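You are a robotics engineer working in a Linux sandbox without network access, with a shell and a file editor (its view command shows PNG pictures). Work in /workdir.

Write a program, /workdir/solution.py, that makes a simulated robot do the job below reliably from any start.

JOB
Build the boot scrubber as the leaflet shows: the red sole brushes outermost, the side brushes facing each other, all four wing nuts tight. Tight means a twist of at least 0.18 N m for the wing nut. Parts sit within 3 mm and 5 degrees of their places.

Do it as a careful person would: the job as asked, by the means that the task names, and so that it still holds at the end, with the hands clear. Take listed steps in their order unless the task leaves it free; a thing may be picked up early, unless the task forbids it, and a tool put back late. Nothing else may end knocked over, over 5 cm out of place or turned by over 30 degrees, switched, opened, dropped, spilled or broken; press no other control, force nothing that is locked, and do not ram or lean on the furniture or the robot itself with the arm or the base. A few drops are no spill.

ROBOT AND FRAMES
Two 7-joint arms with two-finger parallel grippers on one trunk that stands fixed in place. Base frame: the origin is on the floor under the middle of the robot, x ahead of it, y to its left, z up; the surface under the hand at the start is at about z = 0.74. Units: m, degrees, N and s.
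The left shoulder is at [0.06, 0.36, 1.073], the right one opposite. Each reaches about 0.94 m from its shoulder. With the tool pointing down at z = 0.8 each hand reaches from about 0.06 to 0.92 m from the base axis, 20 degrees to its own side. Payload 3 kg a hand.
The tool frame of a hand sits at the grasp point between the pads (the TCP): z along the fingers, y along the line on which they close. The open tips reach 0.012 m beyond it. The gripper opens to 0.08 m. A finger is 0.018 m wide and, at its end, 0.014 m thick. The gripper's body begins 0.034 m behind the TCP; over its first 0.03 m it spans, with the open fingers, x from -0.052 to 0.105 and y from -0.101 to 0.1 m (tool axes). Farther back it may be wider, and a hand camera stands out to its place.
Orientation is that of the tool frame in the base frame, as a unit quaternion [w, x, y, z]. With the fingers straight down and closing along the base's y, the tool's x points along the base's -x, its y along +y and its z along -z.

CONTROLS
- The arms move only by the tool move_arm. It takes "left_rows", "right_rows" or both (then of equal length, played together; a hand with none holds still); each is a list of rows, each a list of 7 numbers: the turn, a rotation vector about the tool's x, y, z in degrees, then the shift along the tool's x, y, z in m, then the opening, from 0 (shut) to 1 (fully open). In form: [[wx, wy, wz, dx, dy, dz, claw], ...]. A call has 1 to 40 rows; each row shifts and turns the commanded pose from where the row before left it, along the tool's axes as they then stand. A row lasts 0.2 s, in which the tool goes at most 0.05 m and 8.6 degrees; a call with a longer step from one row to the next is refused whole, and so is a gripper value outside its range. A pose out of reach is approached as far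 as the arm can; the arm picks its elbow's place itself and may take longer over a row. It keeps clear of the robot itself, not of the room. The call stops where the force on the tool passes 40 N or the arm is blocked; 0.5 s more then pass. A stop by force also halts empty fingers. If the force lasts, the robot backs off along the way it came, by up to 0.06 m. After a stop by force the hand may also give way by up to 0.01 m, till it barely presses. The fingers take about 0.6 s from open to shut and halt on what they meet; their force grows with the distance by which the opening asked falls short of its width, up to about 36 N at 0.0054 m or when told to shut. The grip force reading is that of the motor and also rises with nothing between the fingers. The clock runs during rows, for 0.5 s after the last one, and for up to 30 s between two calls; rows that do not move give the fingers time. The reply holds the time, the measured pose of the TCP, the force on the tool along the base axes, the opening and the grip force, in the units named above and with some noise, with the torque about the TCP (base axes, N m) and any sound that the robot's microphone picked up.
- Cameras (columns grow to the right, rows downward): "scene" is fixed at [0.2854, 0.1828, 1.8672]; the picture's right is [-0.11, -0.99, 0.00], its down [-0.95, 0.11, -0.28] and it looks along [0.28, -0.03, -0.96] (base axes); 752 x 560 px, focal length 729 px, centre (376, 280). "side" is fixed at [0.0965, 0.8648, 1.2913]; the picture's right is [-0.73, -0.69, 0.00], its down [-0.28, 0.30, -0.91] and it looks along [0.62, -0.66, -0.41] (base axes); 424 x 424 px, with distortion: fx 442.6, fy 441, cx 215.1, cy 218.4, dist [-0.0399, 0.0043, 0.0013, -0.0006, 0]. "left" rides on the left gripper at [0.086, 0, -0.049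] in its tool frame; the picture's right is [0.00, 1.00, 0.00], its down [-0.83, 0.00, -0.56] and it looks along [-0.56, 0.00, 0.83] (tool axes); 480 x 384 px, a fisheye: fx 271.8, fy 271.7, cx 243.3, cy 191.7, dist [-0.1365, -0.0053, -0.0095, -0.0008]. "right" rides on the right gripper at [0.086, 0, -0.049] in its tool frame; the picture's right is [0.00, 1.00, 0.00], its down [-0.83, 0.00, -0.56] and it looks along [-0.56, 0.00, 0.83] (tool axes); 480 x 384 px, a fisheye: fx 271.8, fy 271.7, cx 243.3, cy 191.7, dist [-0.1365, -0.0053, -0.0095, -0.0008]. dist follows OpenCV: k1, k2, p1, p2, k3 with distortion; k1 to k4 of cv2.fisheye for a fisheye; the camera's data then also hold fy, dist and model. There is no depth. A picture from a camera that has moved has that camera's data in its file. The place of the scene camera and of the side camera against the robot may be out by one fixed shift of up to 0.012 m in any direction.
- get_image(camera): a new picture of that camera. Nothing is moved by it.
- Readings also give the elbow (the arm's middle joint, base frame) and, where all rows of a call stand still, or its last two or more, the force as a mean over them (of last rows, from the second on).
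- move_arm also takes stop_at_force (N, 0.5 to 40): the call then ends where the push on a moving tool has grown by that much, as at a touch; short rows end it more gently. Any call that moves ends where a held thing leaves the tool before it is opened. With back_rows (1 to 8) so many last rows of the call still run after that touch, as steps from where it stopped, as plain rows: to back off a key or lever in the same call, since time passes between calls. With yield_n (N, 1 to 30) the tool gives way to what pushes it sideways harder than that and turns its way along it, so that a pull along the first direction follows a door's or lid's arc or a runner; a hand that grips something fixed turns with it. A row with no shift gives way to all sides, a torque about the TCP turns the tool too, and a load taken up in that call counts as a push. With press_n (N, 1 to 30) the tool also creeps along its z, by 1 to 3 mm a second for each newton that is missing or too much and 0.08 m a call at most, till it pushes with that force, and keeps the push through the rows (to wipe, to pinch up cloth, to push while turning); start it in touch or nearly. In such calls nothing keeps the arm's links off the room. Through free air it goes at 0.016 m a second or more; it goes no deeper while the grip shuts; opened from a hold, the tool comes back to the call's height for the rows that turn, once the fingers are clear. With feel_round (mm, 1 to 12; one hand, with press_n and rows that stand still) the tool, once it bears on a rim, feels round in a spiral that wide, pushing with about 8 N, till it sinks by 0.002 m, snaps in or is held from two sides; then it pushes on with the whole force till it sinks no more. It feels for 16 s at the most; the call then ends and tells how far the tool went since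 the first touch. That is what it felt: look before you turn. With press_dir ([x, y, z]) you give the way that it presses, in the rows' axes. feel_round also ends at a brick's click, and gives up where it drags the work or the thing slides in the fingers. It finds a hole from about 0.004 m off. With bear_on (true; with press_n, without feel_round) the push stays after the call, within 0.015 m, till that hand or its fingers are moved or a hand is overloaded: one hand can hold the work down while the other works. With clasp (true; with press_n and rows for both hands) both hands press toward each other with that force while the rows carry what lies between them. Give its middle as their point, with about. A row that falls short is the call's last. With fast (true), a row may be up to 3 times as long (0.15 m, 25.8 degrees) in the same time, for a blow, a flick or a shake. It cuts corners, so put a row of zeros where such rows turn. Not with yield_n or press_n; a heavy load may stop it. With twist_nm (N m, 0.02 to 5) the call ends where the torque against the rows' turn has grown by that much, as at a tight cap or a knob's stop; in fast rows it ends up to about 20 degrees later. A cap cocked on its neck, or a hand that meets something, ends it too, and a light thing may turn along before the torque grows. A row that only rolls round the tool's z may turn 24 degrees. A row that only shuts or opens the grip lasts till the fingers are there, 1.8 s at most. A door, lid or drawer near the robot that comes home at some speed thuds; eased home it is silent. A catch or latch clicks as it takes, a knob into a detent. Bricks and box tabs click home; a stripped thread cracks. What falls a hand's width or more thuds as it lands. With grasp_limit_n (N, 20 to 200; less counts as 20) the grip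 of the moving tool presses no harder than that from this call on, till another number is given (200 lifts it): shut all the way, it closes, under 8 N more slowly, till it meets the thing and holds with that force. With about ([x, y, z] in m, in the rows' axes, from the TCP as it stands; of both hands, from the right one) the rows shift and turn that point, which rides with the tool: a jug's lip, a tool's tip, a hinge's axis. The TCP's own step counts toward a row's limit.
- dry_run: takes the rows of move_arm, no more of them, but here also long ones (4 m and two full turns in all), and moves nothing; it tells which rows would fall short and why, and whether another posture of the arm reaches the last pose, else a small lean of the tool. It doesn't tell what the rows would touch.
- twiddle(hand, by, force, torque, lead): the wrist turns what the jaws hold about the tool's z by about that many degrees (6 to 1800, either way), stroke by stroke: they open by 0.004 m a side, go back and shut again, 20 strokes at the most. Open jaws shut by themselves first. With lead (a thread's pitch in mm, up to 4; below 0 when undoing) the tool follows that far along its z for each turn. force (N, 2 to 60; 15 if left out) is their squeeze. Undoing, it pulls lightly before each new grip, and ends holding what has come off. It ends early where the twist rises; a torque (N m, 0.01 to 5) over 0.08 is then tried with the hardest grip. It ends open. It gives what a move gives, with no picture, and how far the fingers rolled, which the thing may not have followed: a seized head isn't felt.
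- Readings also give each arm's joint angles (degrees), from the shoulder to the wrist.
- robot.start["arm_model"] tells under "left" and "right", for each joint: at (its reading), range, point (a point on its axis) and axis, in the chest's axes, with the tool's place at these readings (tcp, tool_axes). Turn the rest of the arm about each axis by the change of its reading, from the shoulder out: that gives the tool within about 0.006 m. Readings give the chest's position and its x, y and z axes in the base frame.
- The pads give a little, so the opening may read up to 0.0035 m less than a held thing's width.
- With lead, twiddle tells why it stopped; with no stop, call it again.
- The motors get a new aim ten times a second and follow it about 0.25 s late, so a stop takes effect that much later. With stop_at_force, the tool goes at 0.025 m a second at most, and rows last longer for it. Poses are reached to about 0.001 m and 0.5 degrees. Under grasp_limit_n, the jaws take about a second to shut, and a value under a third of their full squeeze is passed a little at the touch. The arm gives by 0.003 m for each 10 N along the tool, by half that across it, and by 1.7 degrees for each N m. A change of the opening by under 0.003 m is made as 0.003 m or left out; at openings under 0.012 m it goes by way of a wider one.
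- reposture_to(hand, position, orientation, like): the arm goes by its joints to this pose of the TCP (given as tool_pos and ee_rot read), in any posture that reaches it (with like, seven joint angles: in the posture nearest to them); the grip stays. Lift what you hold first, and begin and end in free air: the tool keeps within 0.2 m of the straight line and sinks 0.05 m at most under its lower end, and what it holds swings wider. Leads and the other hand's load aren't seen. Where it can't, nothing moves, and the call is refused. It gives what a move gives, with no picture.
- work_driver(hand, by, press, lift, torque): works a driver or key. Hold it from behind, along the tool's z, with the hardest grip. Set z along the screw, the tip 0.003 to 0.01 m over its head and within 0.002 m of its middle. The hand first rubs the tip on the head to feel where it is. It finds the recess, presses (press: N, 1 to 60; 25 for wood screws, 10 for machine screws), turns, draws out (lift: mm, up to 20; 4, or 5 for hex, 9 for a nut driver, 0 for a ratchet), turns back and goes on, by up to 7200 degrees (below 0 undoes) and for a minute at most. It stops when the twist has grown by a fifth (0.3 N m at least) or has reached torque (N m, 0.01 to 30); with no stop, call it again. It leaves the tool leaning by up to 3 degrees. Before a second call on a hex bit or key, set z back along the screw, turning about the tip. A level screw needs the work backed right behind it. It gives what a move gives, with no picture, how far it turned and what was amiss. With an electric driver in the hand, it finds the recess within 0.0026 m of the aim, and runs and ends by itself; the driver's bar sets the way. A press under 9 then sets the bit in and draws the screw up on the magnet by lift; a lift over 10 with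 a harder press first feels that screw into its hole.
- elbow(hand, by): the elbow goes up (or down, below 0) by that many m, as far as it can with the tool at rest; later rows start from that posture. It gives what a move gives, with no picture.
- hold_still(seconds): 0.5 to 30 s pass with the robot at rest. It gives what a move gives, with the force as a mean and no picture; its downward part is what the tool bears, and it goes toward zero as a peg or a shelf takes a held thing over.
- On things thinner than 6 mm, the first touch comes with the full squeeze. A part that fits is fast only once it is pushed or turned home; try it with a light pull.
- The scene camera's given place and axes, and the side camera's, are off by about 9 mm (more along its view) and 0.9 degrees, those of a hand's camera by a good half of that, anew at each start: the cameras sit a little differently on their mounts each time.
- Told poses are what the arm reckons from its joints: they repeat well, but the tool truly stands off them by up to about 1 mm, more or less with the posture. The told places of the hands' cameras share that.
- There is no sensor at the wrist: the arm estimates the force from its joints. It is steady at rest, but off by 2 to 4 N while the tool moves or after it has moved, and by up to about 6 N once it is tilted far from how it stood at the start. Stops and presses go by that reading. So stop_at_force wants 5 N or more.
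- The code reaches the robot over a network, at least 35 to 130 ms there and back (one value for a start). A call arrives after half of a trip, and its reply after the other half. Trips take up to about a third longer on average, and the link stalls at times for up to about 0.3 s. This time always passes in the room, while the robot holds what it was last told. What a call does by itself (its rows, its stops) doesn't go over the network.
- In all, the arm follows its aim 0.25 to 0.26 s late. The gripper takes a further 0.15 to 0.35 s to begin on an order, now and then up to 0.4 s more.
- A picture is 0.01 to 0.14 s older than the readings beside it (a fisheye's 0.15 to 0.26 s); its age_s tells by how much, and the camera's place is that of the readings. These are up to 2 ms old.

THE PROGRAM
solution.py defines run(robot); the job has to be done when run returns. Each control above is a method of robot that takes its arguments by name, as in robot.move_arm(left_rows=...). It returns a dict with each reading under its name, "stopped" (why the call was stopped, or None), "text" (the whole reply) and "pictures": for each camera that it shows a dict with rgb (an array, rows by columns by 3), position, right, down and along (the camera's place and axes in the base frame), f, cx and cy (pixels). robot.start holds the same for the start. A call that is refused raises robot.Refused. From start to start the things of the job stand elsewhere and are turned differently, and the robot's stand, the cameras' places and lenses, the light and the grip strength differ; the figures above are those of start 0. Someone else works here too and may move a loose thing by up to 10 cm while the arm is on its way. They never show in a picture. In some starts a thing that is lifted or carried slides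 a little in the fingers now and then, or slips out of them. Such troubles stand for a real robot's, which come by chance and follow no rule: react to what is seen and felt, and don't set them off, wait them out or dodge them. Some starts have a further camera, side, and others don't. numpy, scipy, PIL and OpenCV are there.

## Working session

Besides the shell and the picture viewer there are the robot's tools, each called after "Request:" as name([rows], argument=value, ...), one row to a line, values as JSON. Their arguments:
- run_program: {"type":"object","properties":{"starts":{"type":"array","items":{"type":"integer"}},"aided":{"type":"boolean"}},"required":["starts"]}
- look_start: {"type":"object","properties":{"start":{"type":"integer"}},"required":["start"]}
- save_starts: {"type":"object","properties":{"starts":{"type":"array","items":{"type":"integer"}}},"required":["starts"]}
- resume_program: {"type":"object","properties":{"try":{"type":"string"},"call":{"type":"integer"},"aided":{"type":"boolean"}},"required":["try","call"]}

Start 0 reads:
clock: 0.0
left_tool_pos: [0.4374, 0.3286, 1.0825]
left_ee_rot: [-0.001, -0.001, 1.0, 0.0]
left_contact_force: [0.0, 0.0, 0.0]
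left_ft_torque: [0.0, 0.0, 0.0]
left_width: 0.0799
left_grasp_force: 0.2
left_joint angles: [2.8, -30.6, 1.8, 147.0, 1.0, 63.6, 3.9]
left_elbow: [-0.0298, 0.362, 1.387]
right_tool_pos: [0.6405, -0.1972, 1.1154]
right_ee_rot: [0.0, 0.0, 1.0, 0.001]
right_contact_force: [0.0, 0.0, 0.0]
right_ft_torque: [0.0, 0.0, 0.0]
right_width: 0.0799
right_grasp_force: 0.0
right_joint angles: [10.8, 8.0, 5.1, 101.8, -0.7, 70.2, 16.1]
right_elbow: [0.1819, -0.3291, 1.374]
chest position: [-0.0, -0.0001, 1.073]
chest axes: [[1.0, 0.0, 0.0], [0.0, 1.0, 0.0], [0.0, 0.0, 1.0]]
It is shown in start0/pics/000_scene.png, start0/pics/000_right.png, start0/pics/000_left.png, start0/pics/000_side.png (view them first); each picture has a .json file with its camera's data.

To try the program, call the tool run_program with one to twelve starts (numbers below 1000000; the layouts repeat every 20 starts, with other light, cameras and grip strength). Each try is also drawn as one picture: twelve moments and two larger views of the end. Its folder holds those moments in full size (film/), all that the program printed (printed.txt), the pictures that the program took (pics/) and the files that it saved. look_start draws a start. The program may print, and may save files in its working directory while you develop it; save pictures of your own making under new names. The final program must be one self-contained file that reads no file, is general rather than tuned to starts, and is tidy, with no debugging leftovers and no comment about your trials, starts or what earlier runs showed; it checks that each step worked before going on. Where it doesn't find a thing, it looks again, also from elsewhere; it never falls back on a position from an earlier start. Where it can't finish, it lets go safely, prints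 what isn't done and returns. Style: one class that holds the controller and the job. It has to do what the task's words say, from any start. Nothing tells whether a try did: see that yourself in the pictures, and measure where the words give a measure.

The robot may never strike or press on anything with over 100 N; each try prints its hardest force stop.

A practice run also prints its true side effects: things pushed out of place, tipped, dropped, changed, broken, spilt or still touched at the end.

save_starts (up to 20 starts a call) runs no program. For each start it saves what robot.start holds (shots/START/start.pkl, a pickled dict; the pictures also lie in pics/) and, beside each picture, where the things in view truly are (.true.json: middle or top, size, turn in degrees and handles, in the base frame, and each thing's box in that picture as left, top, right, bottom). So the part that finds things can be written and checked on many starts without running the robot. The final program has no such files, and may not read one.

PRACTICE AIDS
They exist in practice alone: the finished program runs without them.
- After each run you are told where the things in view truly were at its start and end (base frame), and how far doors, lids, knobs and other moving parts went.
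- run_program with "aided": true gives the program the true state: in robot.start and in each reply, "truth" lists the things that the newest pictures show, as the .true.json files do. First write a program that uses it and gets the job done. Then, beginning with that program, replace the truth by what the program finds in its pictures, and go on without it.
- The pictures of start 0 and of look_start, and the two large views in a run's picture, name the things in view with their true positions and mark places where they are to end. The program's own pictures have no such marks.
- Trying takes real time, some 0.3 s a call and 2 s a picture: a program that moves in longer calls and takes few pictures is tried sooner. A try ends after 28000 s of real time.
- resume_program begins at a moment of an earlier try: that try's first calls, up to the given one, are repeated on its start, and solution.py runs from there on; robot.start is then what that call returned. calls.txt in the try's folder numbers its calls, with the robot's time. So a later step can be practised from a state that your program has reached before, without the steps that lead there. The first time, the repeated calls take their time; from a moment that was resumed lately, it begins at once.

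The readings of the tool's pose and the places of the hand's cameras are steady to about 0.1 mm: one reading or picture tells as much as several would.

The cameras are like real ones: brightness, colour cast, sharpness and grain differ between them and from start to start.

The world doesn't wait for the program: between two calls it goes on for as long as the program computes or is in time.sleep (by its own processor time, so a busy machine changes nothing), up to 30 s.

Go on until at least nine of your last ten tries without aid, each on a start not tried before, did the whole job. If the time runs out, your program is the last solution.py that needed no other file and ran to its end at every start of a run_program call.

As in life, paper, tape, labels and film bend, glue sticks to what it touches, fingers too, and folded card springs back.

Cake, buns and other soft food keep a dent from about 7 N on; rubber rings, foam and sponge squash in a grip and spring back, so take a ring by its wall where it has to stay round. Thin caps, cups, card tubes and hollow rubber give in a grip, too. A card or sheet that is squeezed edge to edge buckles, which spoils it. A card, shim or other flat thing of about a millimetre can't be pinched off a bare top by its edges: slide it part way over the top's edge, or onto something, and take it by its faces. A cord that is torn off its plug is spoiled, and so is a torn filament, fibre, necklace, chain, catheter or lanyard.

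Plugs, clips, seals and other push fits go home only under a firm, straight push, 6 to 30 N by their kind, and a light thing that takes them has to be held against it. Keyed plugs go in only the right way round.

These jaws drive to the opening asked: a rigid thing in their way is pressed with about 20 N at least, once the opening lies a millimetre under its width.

```bash
cd /workdir; ls -laR . | head -60; cat start0/pics/*.json; nproc; free -g; python3 -c "import numpy, scipy, cv2, PIL; print(numpy.__version__, scipy.__version__, cv2.__version__, PIL.__version__)"; python3 --version
```

```text
.:
total 16
drwxr-xr-x  4 agent agent 4096 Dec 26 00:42 .
drwxr-xr-x 22 root  root  4096 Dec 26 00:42 ..
drwxr-xr-x  2 agent agent 4096 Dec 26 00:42 pics
drwxr-xr-x  3 agent agent 4096 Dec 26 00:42 start0

./pics:
total 8
drwxr-xr-x 2 agent agent 4096 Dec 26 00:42 .
drwxr-xr-x 4 agent agent 4096 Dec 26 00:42 ..

./start0:
total 12
drwxr-xr-x 3 agent agent 4096 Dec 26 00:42 .
drwxr-xr-x 4 agent agent 4096 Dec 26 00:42 ..
drwxr-xr-x 2 agent agent 4096 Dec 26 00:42 pics

./start0/pics:
total 1340
drwxr-xr-x 2 agent agent   4096 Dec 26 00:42 .
drwxr-xr-x 3 agent agent   4096 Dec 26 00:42 ..
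-rw-r--r-- 1 agent agent    272 Jan  1  1970 000_left.json
-rw-r--r-- 1 agent agent 286901 Jan  1  1970 000_left.png
-rw-r--r-- 1 agent agent    274 Jan  1  1970 000_right.json
-rw-r--r-- 1 agent agent 255688 Jan  1  1970 000_right.png
-rw-r--r-- 1 agent agent    199 Jan  1  1970 000_scene.json
-rw-r--r-- 1 agent agent 513487 Jan  1  1970 000_scene.png
-rw-r--r-- 1 agent agent    278 Jan  1  1970 000_side.json
-rw-r--r-- 1 agent agent 279312 Jan  1  1970 000_side.png
{"position": [0.3517, 0.3278, 1.1314], "right": [-0.0004, 1.0, 0.0006], "down": [0.8274, -0.0, 0.5617], "along": [0.5617, 0.0007, -0.8274], "f": 271.8, "cx": 243.3, "cy": 191.7, "fy": 271.7, "dist": [-0.1365, -0.0053, -0.0095, -0.0008], "model": "fisheye", "age_s": 0.225}{"position": [0.5537, -0.1972, 1.1643], "right": [0.0004, 1.0, 0.0012], "down": [0.8263, -0.001, 0.5633], "along": [0.5633, 0.0007, -0.8263], "f": 271.8, "cx": 243.3, "cy": 191.7, "fy": 271.7, "dist": [-0.1365, -0.0053, -0.0095, -0.0008], "model": "fisheye", "age_s": 0.217}{"position": [0.2854, 0.1828, 1.8672], "right": [-0.1122, -0.9937, 0.0], "down": [-0.9532, 0.1077, -0.2826], "along": [0.2808, -0.0317, -0.9592], "f": 728.8, "cx": 376.0, "cy": 280.0, "age_s": 0.059}{"position": [0.0965, 0.8648, 1.2913], "right": [-0.7277, -0.6859, 0.0], "down": [-0.2833, 0.3006, -0.9107], "along": [0.6246, -0.6627, -0.4131], "f": 442.6, "cx": 215.1, "cy": 218.4, "fy": 441.0, "dist": [-0.0399, 0.0043, 0.0013, -0.0006, 0], "model": "radial", "age_s": 0.093}2
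               total        used        free      shared  buff/cache   available
Mem:               3           0           3           0           0           3
Swap:              0           0           0
2.3.5 1.16.1 4.12.0 12.3.0
Python 3.13.15
```

View /workdir/start0/pics/000_scene.png

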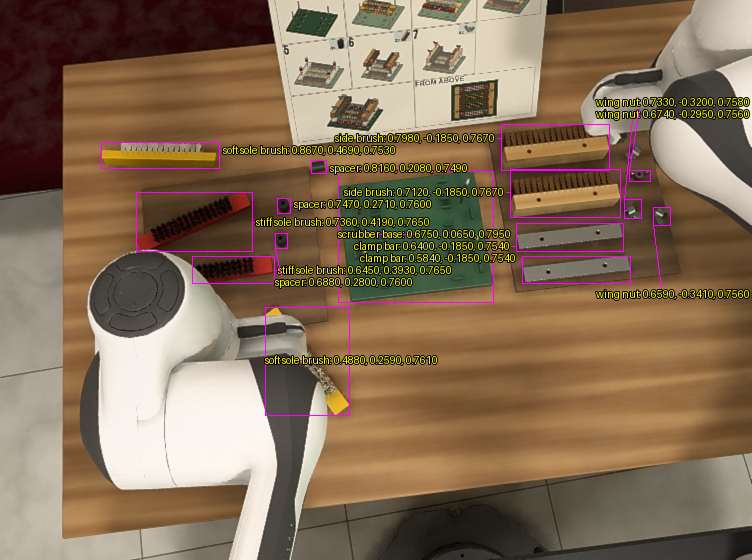

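View /workdir/start0/pics/000_right.png

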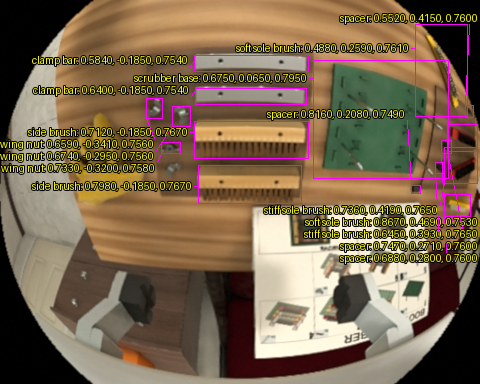

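View /workdir/start0/pics/000_left.png

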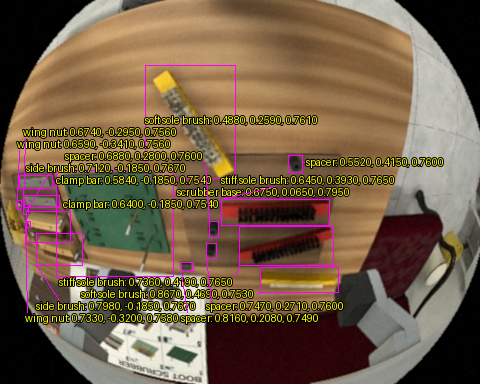

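View /workdir/start0/pics/000_side.png

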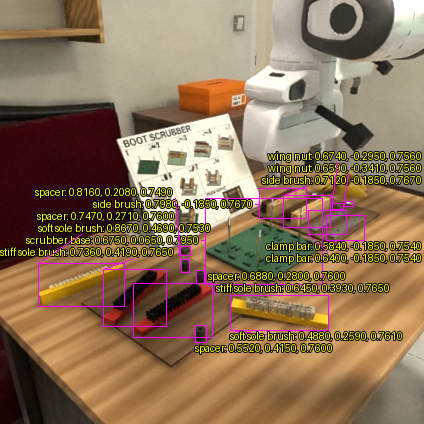

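Request:
save_starts(starts=[0,1,2,3,4,5,6,7,8,9,10,11,12,13,14,15,16,17,18,19])

```text
shots/0: start.pkl, pics/000_scene.true.json, pics/000_right.true.json, pics/000_left.true.json, pics/000_side.true.json
shots/1: start.pkl, pics/000_scene.true.json, pics/000_right.true.json, pics/000_left.true.json, pics/000_side.true.json
shots/2: start.pkl, pics/000_scene.true.json, pics/000_right.true.json, pics/000_left.true.json, pics/000_side.true.json
shots/3: start.pkl, pics/000_scene.true.json, pics/000_right.true.json, pics/000_left.true.json, pics/000_side.true.json
shots/4: start.pkl, pics/000_scene.true.json, pics/000_right.true.json, pics/000_left.true.json, pics/000_side.true.json
shots/5: start.pkl, pics/000_scene.true.json, pics/000_right.true.json, pics/000_left.true.json, pics/000_side.true.json
shots/6: start.pkl, pics/000_scene.true.json, pics/000_right.true.json, pics/000_left.true.json, pics/000_side.true.json
shots/7: start.pkl, pics/000_scene.true.json, pics/000_right.true.json, pics/000_left.true.json, pics/000_side.true.json
shots/8: start.pkl, pics/000_scene.true.json, pics/000_right.true.json, pics/000_left.true.json, pics/000_side.true.json
shots/9: start.pkl, pics/000_scene.true.json, pics/000_right.true.json, pics/000_left.true.json, pics/000_side.true.json
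shots/10: start.pkl, pics/000_scene.true.json, pics/000_right.true.json, pics/000_left.true.json, pics/000_side.true.json
shots/11: start.pkl, pics/000_scene.true.json, pics/000_right.true.json, pics/000_left.true.json, pics/000_side.true.json
shots/12: start.pkl, pics/000_scene.true.json, pics/000_right.true.json, pics/000_left.true.json, pics/000_side.true.json
shots/13: start.pkl, pics/000_scene.true.json, pics/000_right.true.json, pics/000_left.true.json, pics/000_side.true.json
shots/14: start.pkl, pics/000_scene.true.json, pics/000_right.true.json, pics/000_left.true.json, pics/000_side.true.json
shots/15: start.pkl, pics/000_scene.true.json, pics/000_right.true.json, pics/000_left.true.json, pics/000_side.true.json
shots/16: start.pkl, pics/000_scene.true.json, pics/000_right.true.json, pics/000_left.true.json, pics/000_side.true.json
shots/17: start.pkl, pics/000_scene.true.json, pics/000_right.true.json, pics/000_left.true.json, pics/000_side.true.json
shots/18: start.pkl, pics/000_scene.true.json, pics/000_right.true.json, pics/000_left.true.json, pics/000_side.true.json
shots/19: start.pkl, pics/000_scene.true.json, pics/000_right.true.json, pics/000_left.true.json, pics/000_side.true.json
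```

```bash
cd /workdir; ls -R shots/0; cat shots/0/pics/000_scene.true.json; echo; python3 -c "
import pickle
s=pickle.load(open('shots/0/start.pkl','rb'))
for k,v in s.items():
    if k=='pictures':
        for c,p in v.items(): print(c,{a:(b if a!='rgb' else b.shape) for a,b in p.items()})
    else: print(k,repr(v))
"
```

```text
shots/0:
pics
start.pkl

shots/0/pics:
000_left.json
000_left.png
000_left.true.json
000_right.json
000_right.png
000_right.true.json
000_scene.json
000_scene.png
000_scene.true.json
000_side.json
000_side.png
000_side.true.json
{"time_s": 0.0, "things": [{"name": "scrubber base", "centre": [0.675, 0.065, 0.795], "size": [0.23, 0.2, 0.11], "yaw": -90.0, "tilt": 0, "foot_top_z": [0.74, 0.85], "box": [338, 171, 493, 302]}, {"name": "stiff sole brush", "centre": [0.736, 0.419, 0.765], "size": [0.19, 0.026, 0.032], "yaw": -71.0, "tilt": 0, "foot_top_z": [0.749, 0.78], "box": [136, 192, 252, 251]}, {"name": "soft sole brush", "centre": [0.488, 0.259, 0.761], "size": [0.19, 0.026, 0.032], "yaw": -149.0, "tilt": 4, "foot_top_z": [0.74, 0.782], "box": [265, 307, 349, 415]}, {"name": "soft sole brush", "centre": [0.867, 0.469, 0.753], "size": [0.19, 0.026, 0.032], "yaw": -98.0, "tilt": 93, "foot_top_z": [0.739, 0.767], "box": [101, 142, 219, 168]}, {"name": "stiff sole brush", "centre": [0.645, 0.393, 0.765], "size": [0.19, 0.026, 0.032], "yaw": -88.0, "tilt": 0, "foot_top_z": [0.749, 0.78], "box": [192, 256, 274, 283]}, {"name": "clamp bar", "centre": [0.584, -0.185, 0.754], "size": [0.024, 0.17, 0.01], "yaw": 0.0, "tilt": 0, "foot_top_z": [0.749, 0.759], "box": [522, 256, 630, 283]}, {"name": "side brush", "centre": [0.712, -0.185, 0.767], "size": [0.052, 0.17, 0.036], "yaw": 0.0, "tilt": 0, "foot_top_z": [0.749, 0.785], "box": [510, 169, 620, 217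]}, {"name": "clamp bar", "centre": [0.64, -0.185, 0.754], "size": [0.024, 0.17, 0.01], "yaw": 0.0, "tilt": 0, "foot_top_z": [0.749, 0.759], "box": [516, 223, 623, 251]}, {"name": "side brush", "centre": [0.798, -0.185, 0.767], "size": [0.052, 0.17, 0.036], "yaw": 0.0, "tilt": 0, "foot_top_z": [0.749, 0.785], "box": [501, 124, 609, 170]}, {"name": "spacer", "centre": [0.552, 0.415, 0.76], "size": [0.018, 0.017, 0.022], "yaw": 113.0, "tilt": 0, "foot_top_z": [0.749, 0.771]}, {"name": "spacer", "centre": [0.747, 0.271, 0.76], "size": [0.018, 0.017, 0.022], "yaw": -15.0, "tilt": 0, "foot_top_z": [0.749, 0.771], "box": [277, 198, 290, 213]}, {"name": "spacer", "centre": [0.688, 0.28, 0.76], "size": [0.018, 0.017, 0.022], "yaw": 89.0, "tilt": 0, "foot_top_z": [0.749, 0.771], "box": [275, 233, 287, 248]}, {"name": "spacer", "centre": [0.816, 0.208, 0.749], "size": [0.018, 0.017, 0.022], "yaw": -177.0, "tilt": 90, "foot_top_z": [0.736, 0.761], "box": [311, 160, 326, 173]}, {"name": "wing nut", "centre": [0.659, -0.341, 0.756], "size": [0.034, 0.014, 0.019], "yaw": -40.0, "tilt": 90, "foot_top_z": [0.749, 0.763], "box": [653, 207, 670, 225]}, {"name": "wing nut", "centre": [0.674, -0.295, 0.756], "size": [0.034, 0.014, 0.019], "yaw": 18.0, "tilt": 90, "foot_top_z": [0.749, 0.763], "box": [624, 199, 641, 218]}, {"name": "wing nut", "centre": [0.733, -0.32, 0.758], "size": [0.034, 0.014, 0.019], "yaw": -90.0, "tilt": 0, "foot_top_z": [0.749, 0.768], "box": [629, 170, 650, 181]}]}
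stopped None
text 'clock: 0.0\nleft_tool_pos: [0.4374, 0.3286, 1.0825]\nleft_ee_rot: [-0.001, -0.001, 1.0, 0.0]\nleft_contact_force: [0.0, 0.0, 0.0]\nleft_ft_torque: [0.0, 0.0, 0.0]\nleft_width: 0.0799\nleft_grasp_force: 0.2\nleft_joint angles: [2.8, -30.6, 1.8, 147.0, 1.0, 63.6, 3.9]\nleft_elbow: [-0.0298, 0.362, 1.387]\nright_tool_pos: [0.6405, -0.1972, 1.1154]\nright_ee_rot: [0.0, 0.0, 1.0, 0.001]\nright_contact_force: [0.0, 0.0, 0.0]\nright_ft_torque: [0.0, 0.0, 0.0]\nright_width: 0.0799\nright_grasp_force: 0.0\nright_joint angles: [10.8, 8.0, 5.1, 101.8, -0.7, 70.2, 16.1]\nright_elbow: [0.1819, -0.3291, 1.374]\nchest position: [-0.0, -0.0001, 1.073]\nchest axes: [[1.0, 0.0, 0.0], [0.0, 1.0, 0.0], [0.0, 0.0, 1.0]]'
clock 0.0
left_tool_pos [0.4374, 0.3286, 1.0825]
left_ee_rot [-0.001, -0.001, 1.0, 0.0]
left_contact_force [0.0, 0.0, 0.0]
left_ft_torque [0.0, 0.0, 0.0]
left_width 0.0799
left_grasp_force 0.2
left_joint angles [2.8, -30.6, 1.8, 147.0, 1.0, 63.6, 3.9]
left_elbow [-0.0298, 0.362, 1.387]
right_tool_pos [0.6405, -0.1972, 1.1154]
right_ee_rot [0.0, 0.0, 1.0, 0.001]
right_contact_force [0.0, 0.0, 0.0]
right_ft_torque [0.0, 0.0, 0.0]
right_width 0.0799
right_grasp_force 0.0
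right_joint angles [10.8, 8.0, 5.1, 101.8, -0.7, 70.2, 16.1]
right_elbow [0.1819, -0.3291, 1.374]
chest position [-0.0, -0.0001, 1.073]
chest axes [[1.0, 0.0, 0.0], [0.0, 1.0, 0.0], [0.0, 0.0, 1.0]]
scene {'position': array([0.2854, 0.1828, 1.8672]), 'right': array([-0.1122, -0.9937,  0.    ]), 'down': array([-0.9532,  0.1077, -0.2826]), 'along': array([ 0.2808, -0.0317, -0.9592]), 'f': 728.8, 'cx': 376.0, 'cy': 280.0, 'age_s': 0.059, 'rgb': (560, 752, 3)}
right {'position': array([ 0.5537, -0.1972,  1.1643]), 'right': array([4.0e-04, 1.0e+00, 1.2e-03]), 'down': array([ 0.8263, -0.001 ,  0.5633]), 'along': array([ 5.633e-01,  7.000e-04, -8.263e-01]), 'f': 271.8, 'cx': 243.3, 'cy': 191.7, 'fy': 271.7, 'dist': array([-0.1365, -0.0053, -0.0095, -0.0008]), 'model': 'fisheye', 'age_s': 0.217, 'rgb': (384, 480, 3)}
left {'position': array([0.3517, 0.3278, 1.1314]), 'right': array([-4.e-04,  1.e+00,  6.e-04]), 'down': array([ 0.8274, -0.    ,  0.5617]), 'along': array([ 5.617e-01,  7.000e-04, -8.274e-01]), 'f': 271.8, 'cx': 243.3, 'cy': 191.7, 'fy': 271.7, 'dist': array([-0.1365, -0.0053, -0.0095, -0.0008]), 'model': 'fisheye', 'age_s': 0.225, 'rgb': (384, 480, 3)}
side {'position': array([0.0965, 0.8648, 1.2913]), 'right': array([-0.7277, -0.6859,  0.    ]), 'down': array([-0.2833,  0.3006, -0.9107]), 'along': array([ 0.6246, -0.6627, -0.4131]), 'f': 442.6, 'cx': 215.1, 'cy': 218.4, 'fy': 441.0, 'dist': array([-0.0399,  0.0043,  0.0013, -0.0006,  0.    ]), 'model': 'radial', 'age_s': 0.093, 'rgb': (424, 424, 3)}
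arm_model {'left': {'at': [2.76, -30.57, 1.83, 147.05, 1.0, 63.59, 3.93], 'range': [[-164.0, 164.0], [-99.0, 99.0], [-164.0, 164.0], [6.0, 174.0], [-164.0, 164.0], [-33.0, 179.0], [-209.0, 119.0]], 'point': [[0.06, 0.36, 0.0], [0.06, 0.36, 0.0], [-0.1005, 0.3677, 0.2721], [-0.0297, 0.3617, 0.314], [0.3498, 0.3345, 0.2166], [0.3498, 0.3345, 0.2166], [0.4374, 0.3287, 0.1095]], 'axis': [[0.0, 0.0, -1.0], [0.0481, 0.9988, 0.0], [0.508, -0.0244, -0.861], [0.0755, 0.997, 0.0162], [-0.893, 0.0603, 0.446], [0.0677, 0.9977, 0.0006], [0.0013, -0.0007, 1.0]], 'slides': [False, False, False, False, False, False, False], 'tcp': [0.4373, 0.3287, 0.0095], 'tool_axes': [[-1.0, -0.0009, 0.0013], [-0.0009, 1.0, 0.0007], [-0.0013, 0.0007, -1.0]]}, 'right': {'at': [10.84, 8.0, 5.12, 101.8, -0.7, 70.18, 16.13], 'range': [[-164.0, 164.0], [-99.0, 99.0], [-164.0, 164.0], [6.0, 174.0], [-164.0, 164.0], [-33.0, 179.0], [-209.0, 119.0]], 'point': [[0.06, -0.36, 0.0], [0.06, -0.36, 0.0], [0.1032, -0.3517, 0.3129], [0.1817, -0.3292, 0.3015], [0.5559, -0.2218, 0.2493], [0.5559, -0.2218, 0.2493], [0.6405, -0.1972, 0.1423]], 'axis': [[0.0, 0.0, 1.0], [-0.1881, 0.9821, 0.0], [0.1366, 0.0262, 0.9903], [-0.2742, 0.9616, 0.0124], [0.9038, 0.2621, -0.3382], [-0.2782, 0.9605, 0.0009], [0.0006, 0.0011, -1.0]], 'slides': [False, False, False, False, False, False, False], 'tcp': [0.6405, -0.1971, 0.0423], 'tool_axes': [[-1.0, -0.0004, -0.0006], [-0.0004, 1.0, 0.0011], [0.0006, 0.0011, -1.0]]}}
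```

```bash
cd /workdir; mkdir -p v tools; python3 -c "
import pickle, cv2, numpy as np
ims=[]
for i in range(20):
    s=pickle.load(open(f'shots/{i}/start.pkl','rb'))
    im=s['pictures']['scene']['rgb'][:,:,::-1].copy()
    cv2.putText(im,str(i),(10,40),0,1.3,(0,255,255),3)
    ims.append(im)
    print(i, list(s['pictures']), s['left_tool_pos'], s['right_tool_pos'], s['chest position'], s['pictures']['scene']['position'], s['pictures']['scene']['f'], im.shape, s['pictures']['left']['f'], s['pictures']['left']['rgb'].shape)
for k in range(5):
    m=np.vstack([np.hstack(ims[4*k:4*k+2]),np.hstack(ims[4*k+2:4*k+4])])
    cv2.imwrite(f'v/m{k}.png',m)
"
```

```text
0 ['scene', 'right', 'left', 'side'] [0.4374, 0.3286, 1.0825] [0.6405, -0.1972, 1.1154] [-0.0, -0.0001, 1.073] [0.2854 0.1828 1.8672] 728.8 (560, 752, 3) 271.8 (384, 480, 3)
1 ['scene', 'right', 'left', 'side'] [0.5676, 0.2168, 1.0459] [0.5998, -0.3228, 1.1163] [-0.0001, 0.0001, 1.073] [ 0.9324 -0.0311  1.8527] 738.1 (560, 752, 3) 271.8 (384, 480, 3)
2 ['scene', 'right', 'left', 'side'] [0.6209, 0.2676, 1.1101] [0.6245, -0.1968, 1.0431] [-0.0001, 0.0002, 1.073] [ 1.0051 -0.1882  2.1417] 769.3 (560, 752, 3) 271.8 (384, 480, 3)
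3 ['scene', 'right', 'left', 'side'] [0.5223, 0.2291, 1.0532] [0.5774, -0.1586, 1.1126] [-0.0002, 0.0001, 1.073] [0.835  0.2105 1.7838] 649.5 (560, 752, 3) 271.8 (384, 480, 3)
4 ['scene', 'right', 'left', 'side'] [0.5627, 0.3407, 1.1032] [0.4086, -0.0421, 1.095] [0.0, -0.0, 1.0731] [ 0.3356 -0.1341  1.8492] 630.3 (560, 752, 3) 271.8 (384, 480, 3)
5 ['scene', 'right', 'left', 'side'] [0.4624, 0.2647, 1.0879] [0.5173, -0.1456, 1.1196] [0.0001, 0.0001, 1.073] [0.7957 0.2193 1.8246] 642.1 (560, 752, 3) 271.8 (384, 480, 3)
6 ['scene', 'right', 'left', 'side'] [0.5771, 0.31, 1.0574] [0.4947, -0.1583, 1.0921] [0.0001, -0.0001, 1.0732] [ 5.5740e-01 -1.0000e-04  1.8844e+00] 590.0 (560, 752, 3) 271.8 (384, 480, 3)
7 ['scene', 'right', 'left', 'side'] [0.496, 0.199, 1.1144] [0.5711, -0.1588, 1.0347] [-0.0001, 0.0001, 1.0729] [-0.0284  0.6526  1.4618] 769.3 (560, 752, 3) 271.8 (384, 480, 3)
8 ['scene', 'right', 'left', 'side'] [0.5115, 0.1622, 1.0505] [0.6158, -0.2179, 1.1237] [-0.0002, -0.0, 1.0729] [0.7801 0.1126 1.9096] 627.3 (560, 752, 3) 271.8 (384, 480, 3)
9 ['scene', 'right', 'left', 'side'] [0.5665, 0.2977, 1.0671] [0.6649, -0.1853, 1.1052] [-0.0001, -0.0001, 1.0731] [0.7829 0.1357 1.8538] 713.6 (560, 752, 3) 271.8 (384, 480, 3)
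10 ['scene', 'right', 'left', 'side'] [0.5668, 0.2313, 1.0603] [0.5451, -0.1293, 1.1257] [0.0, 0.0001, 1.0728] [ 1.1652 -0.1445  1.6401] 688.8 (560, 752, 3) 271.8 (384, 480, 3)
11 ['scene', 'right', 'left', 'side'] [0.5455, 0.2855, 1.1114] [0.6145, -0.2631, 1.0779] [0.0001, -0.0, 1.0729] [0.7411 0.0388 1.86  ] 648.9 (560, 752, 3) 271.8 (384, 480, 3)
12 ['scene', 'right', 'left', 'side'] [0.482, 0.2554, 1.0742] [0.5323, -0.1962, 1.1063] [-0.0, 0.0002, 1.0727] [0.8435 0.1596 1.8427] 762.1 (560, 752, 3) 271.8 (384, 480, 3)
13 ['scene', 'right', 'left', 'side'] [0.5821, 0.2926, 1.041] [0.6485, -0.1748, 1.1197] [0.0001, -0.0, 1.0731] [0.8762 0.2174 1.8329] 651.8 (560, 752, 3) 271.8 (384, 480, 3)
14 ['scene', 'right', 'left', 'side'] [0.4903, 0.2667, 1.0786] [0.4883, -0.1612, 1.0677] [0.0001, 0.0001, 1.073] [0.6667 0.0903 1.8787] 725.7 (560, 752, 3) 271.8 (384, 480, 3)
15 ['scene', 'right', 'left', 'side'] [0.5325, 0.3556, 1.0577] [0.6211, -0.125, 1.0657] [-0.0, 0.0, 1.073] [0.7175 0.2685 1.8306] 651.3 (560, 752, 3) 271.8 (384, 480, 3)
16 ['scene', 'right', 'left', 'side'] [0.4806, 0.2174, 1.1002] [0.4997, -0.1984, 1.0396] [0.0001, 0.0001, 1.0729] [ 0.2716 -0.1544  1.8885] 652.4 (560, 752, 3) 271.8 (384, 480, 3)
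17 ['scene', 'right', 'left', 'side'] [0.4876, 0.2276, 1.0937] [0.4684, -0.261, 1.1278] [-0.0001, 0.0, 1.0729] [0.3369 0.0508 1.8529] 763.1 (560, 752, 3) 271.8 (384, 480, 3)
18 ['scene', 'right', 'left', 'side'] [0.5721, 0.1685, 1.1315] [0.4569, -0.2457, 1.051] [0.0, -0.0, 1.0731] [ 0.3599 -0.1562  1.8601] 721.4 (560, 752, 3) 271.8 (384, 480, 3)
19 ['scene', 'right', 'left', 'side'] [0.6605, 0.2121, 1.0513] [0.5754, -0.2669, 1.091] [0.0003, 0.0, 1.0731] [ 0.8555 -0.0496  1.8713] 731.5 (560, 752, 3) 271.8 (384, 480, 3)
```

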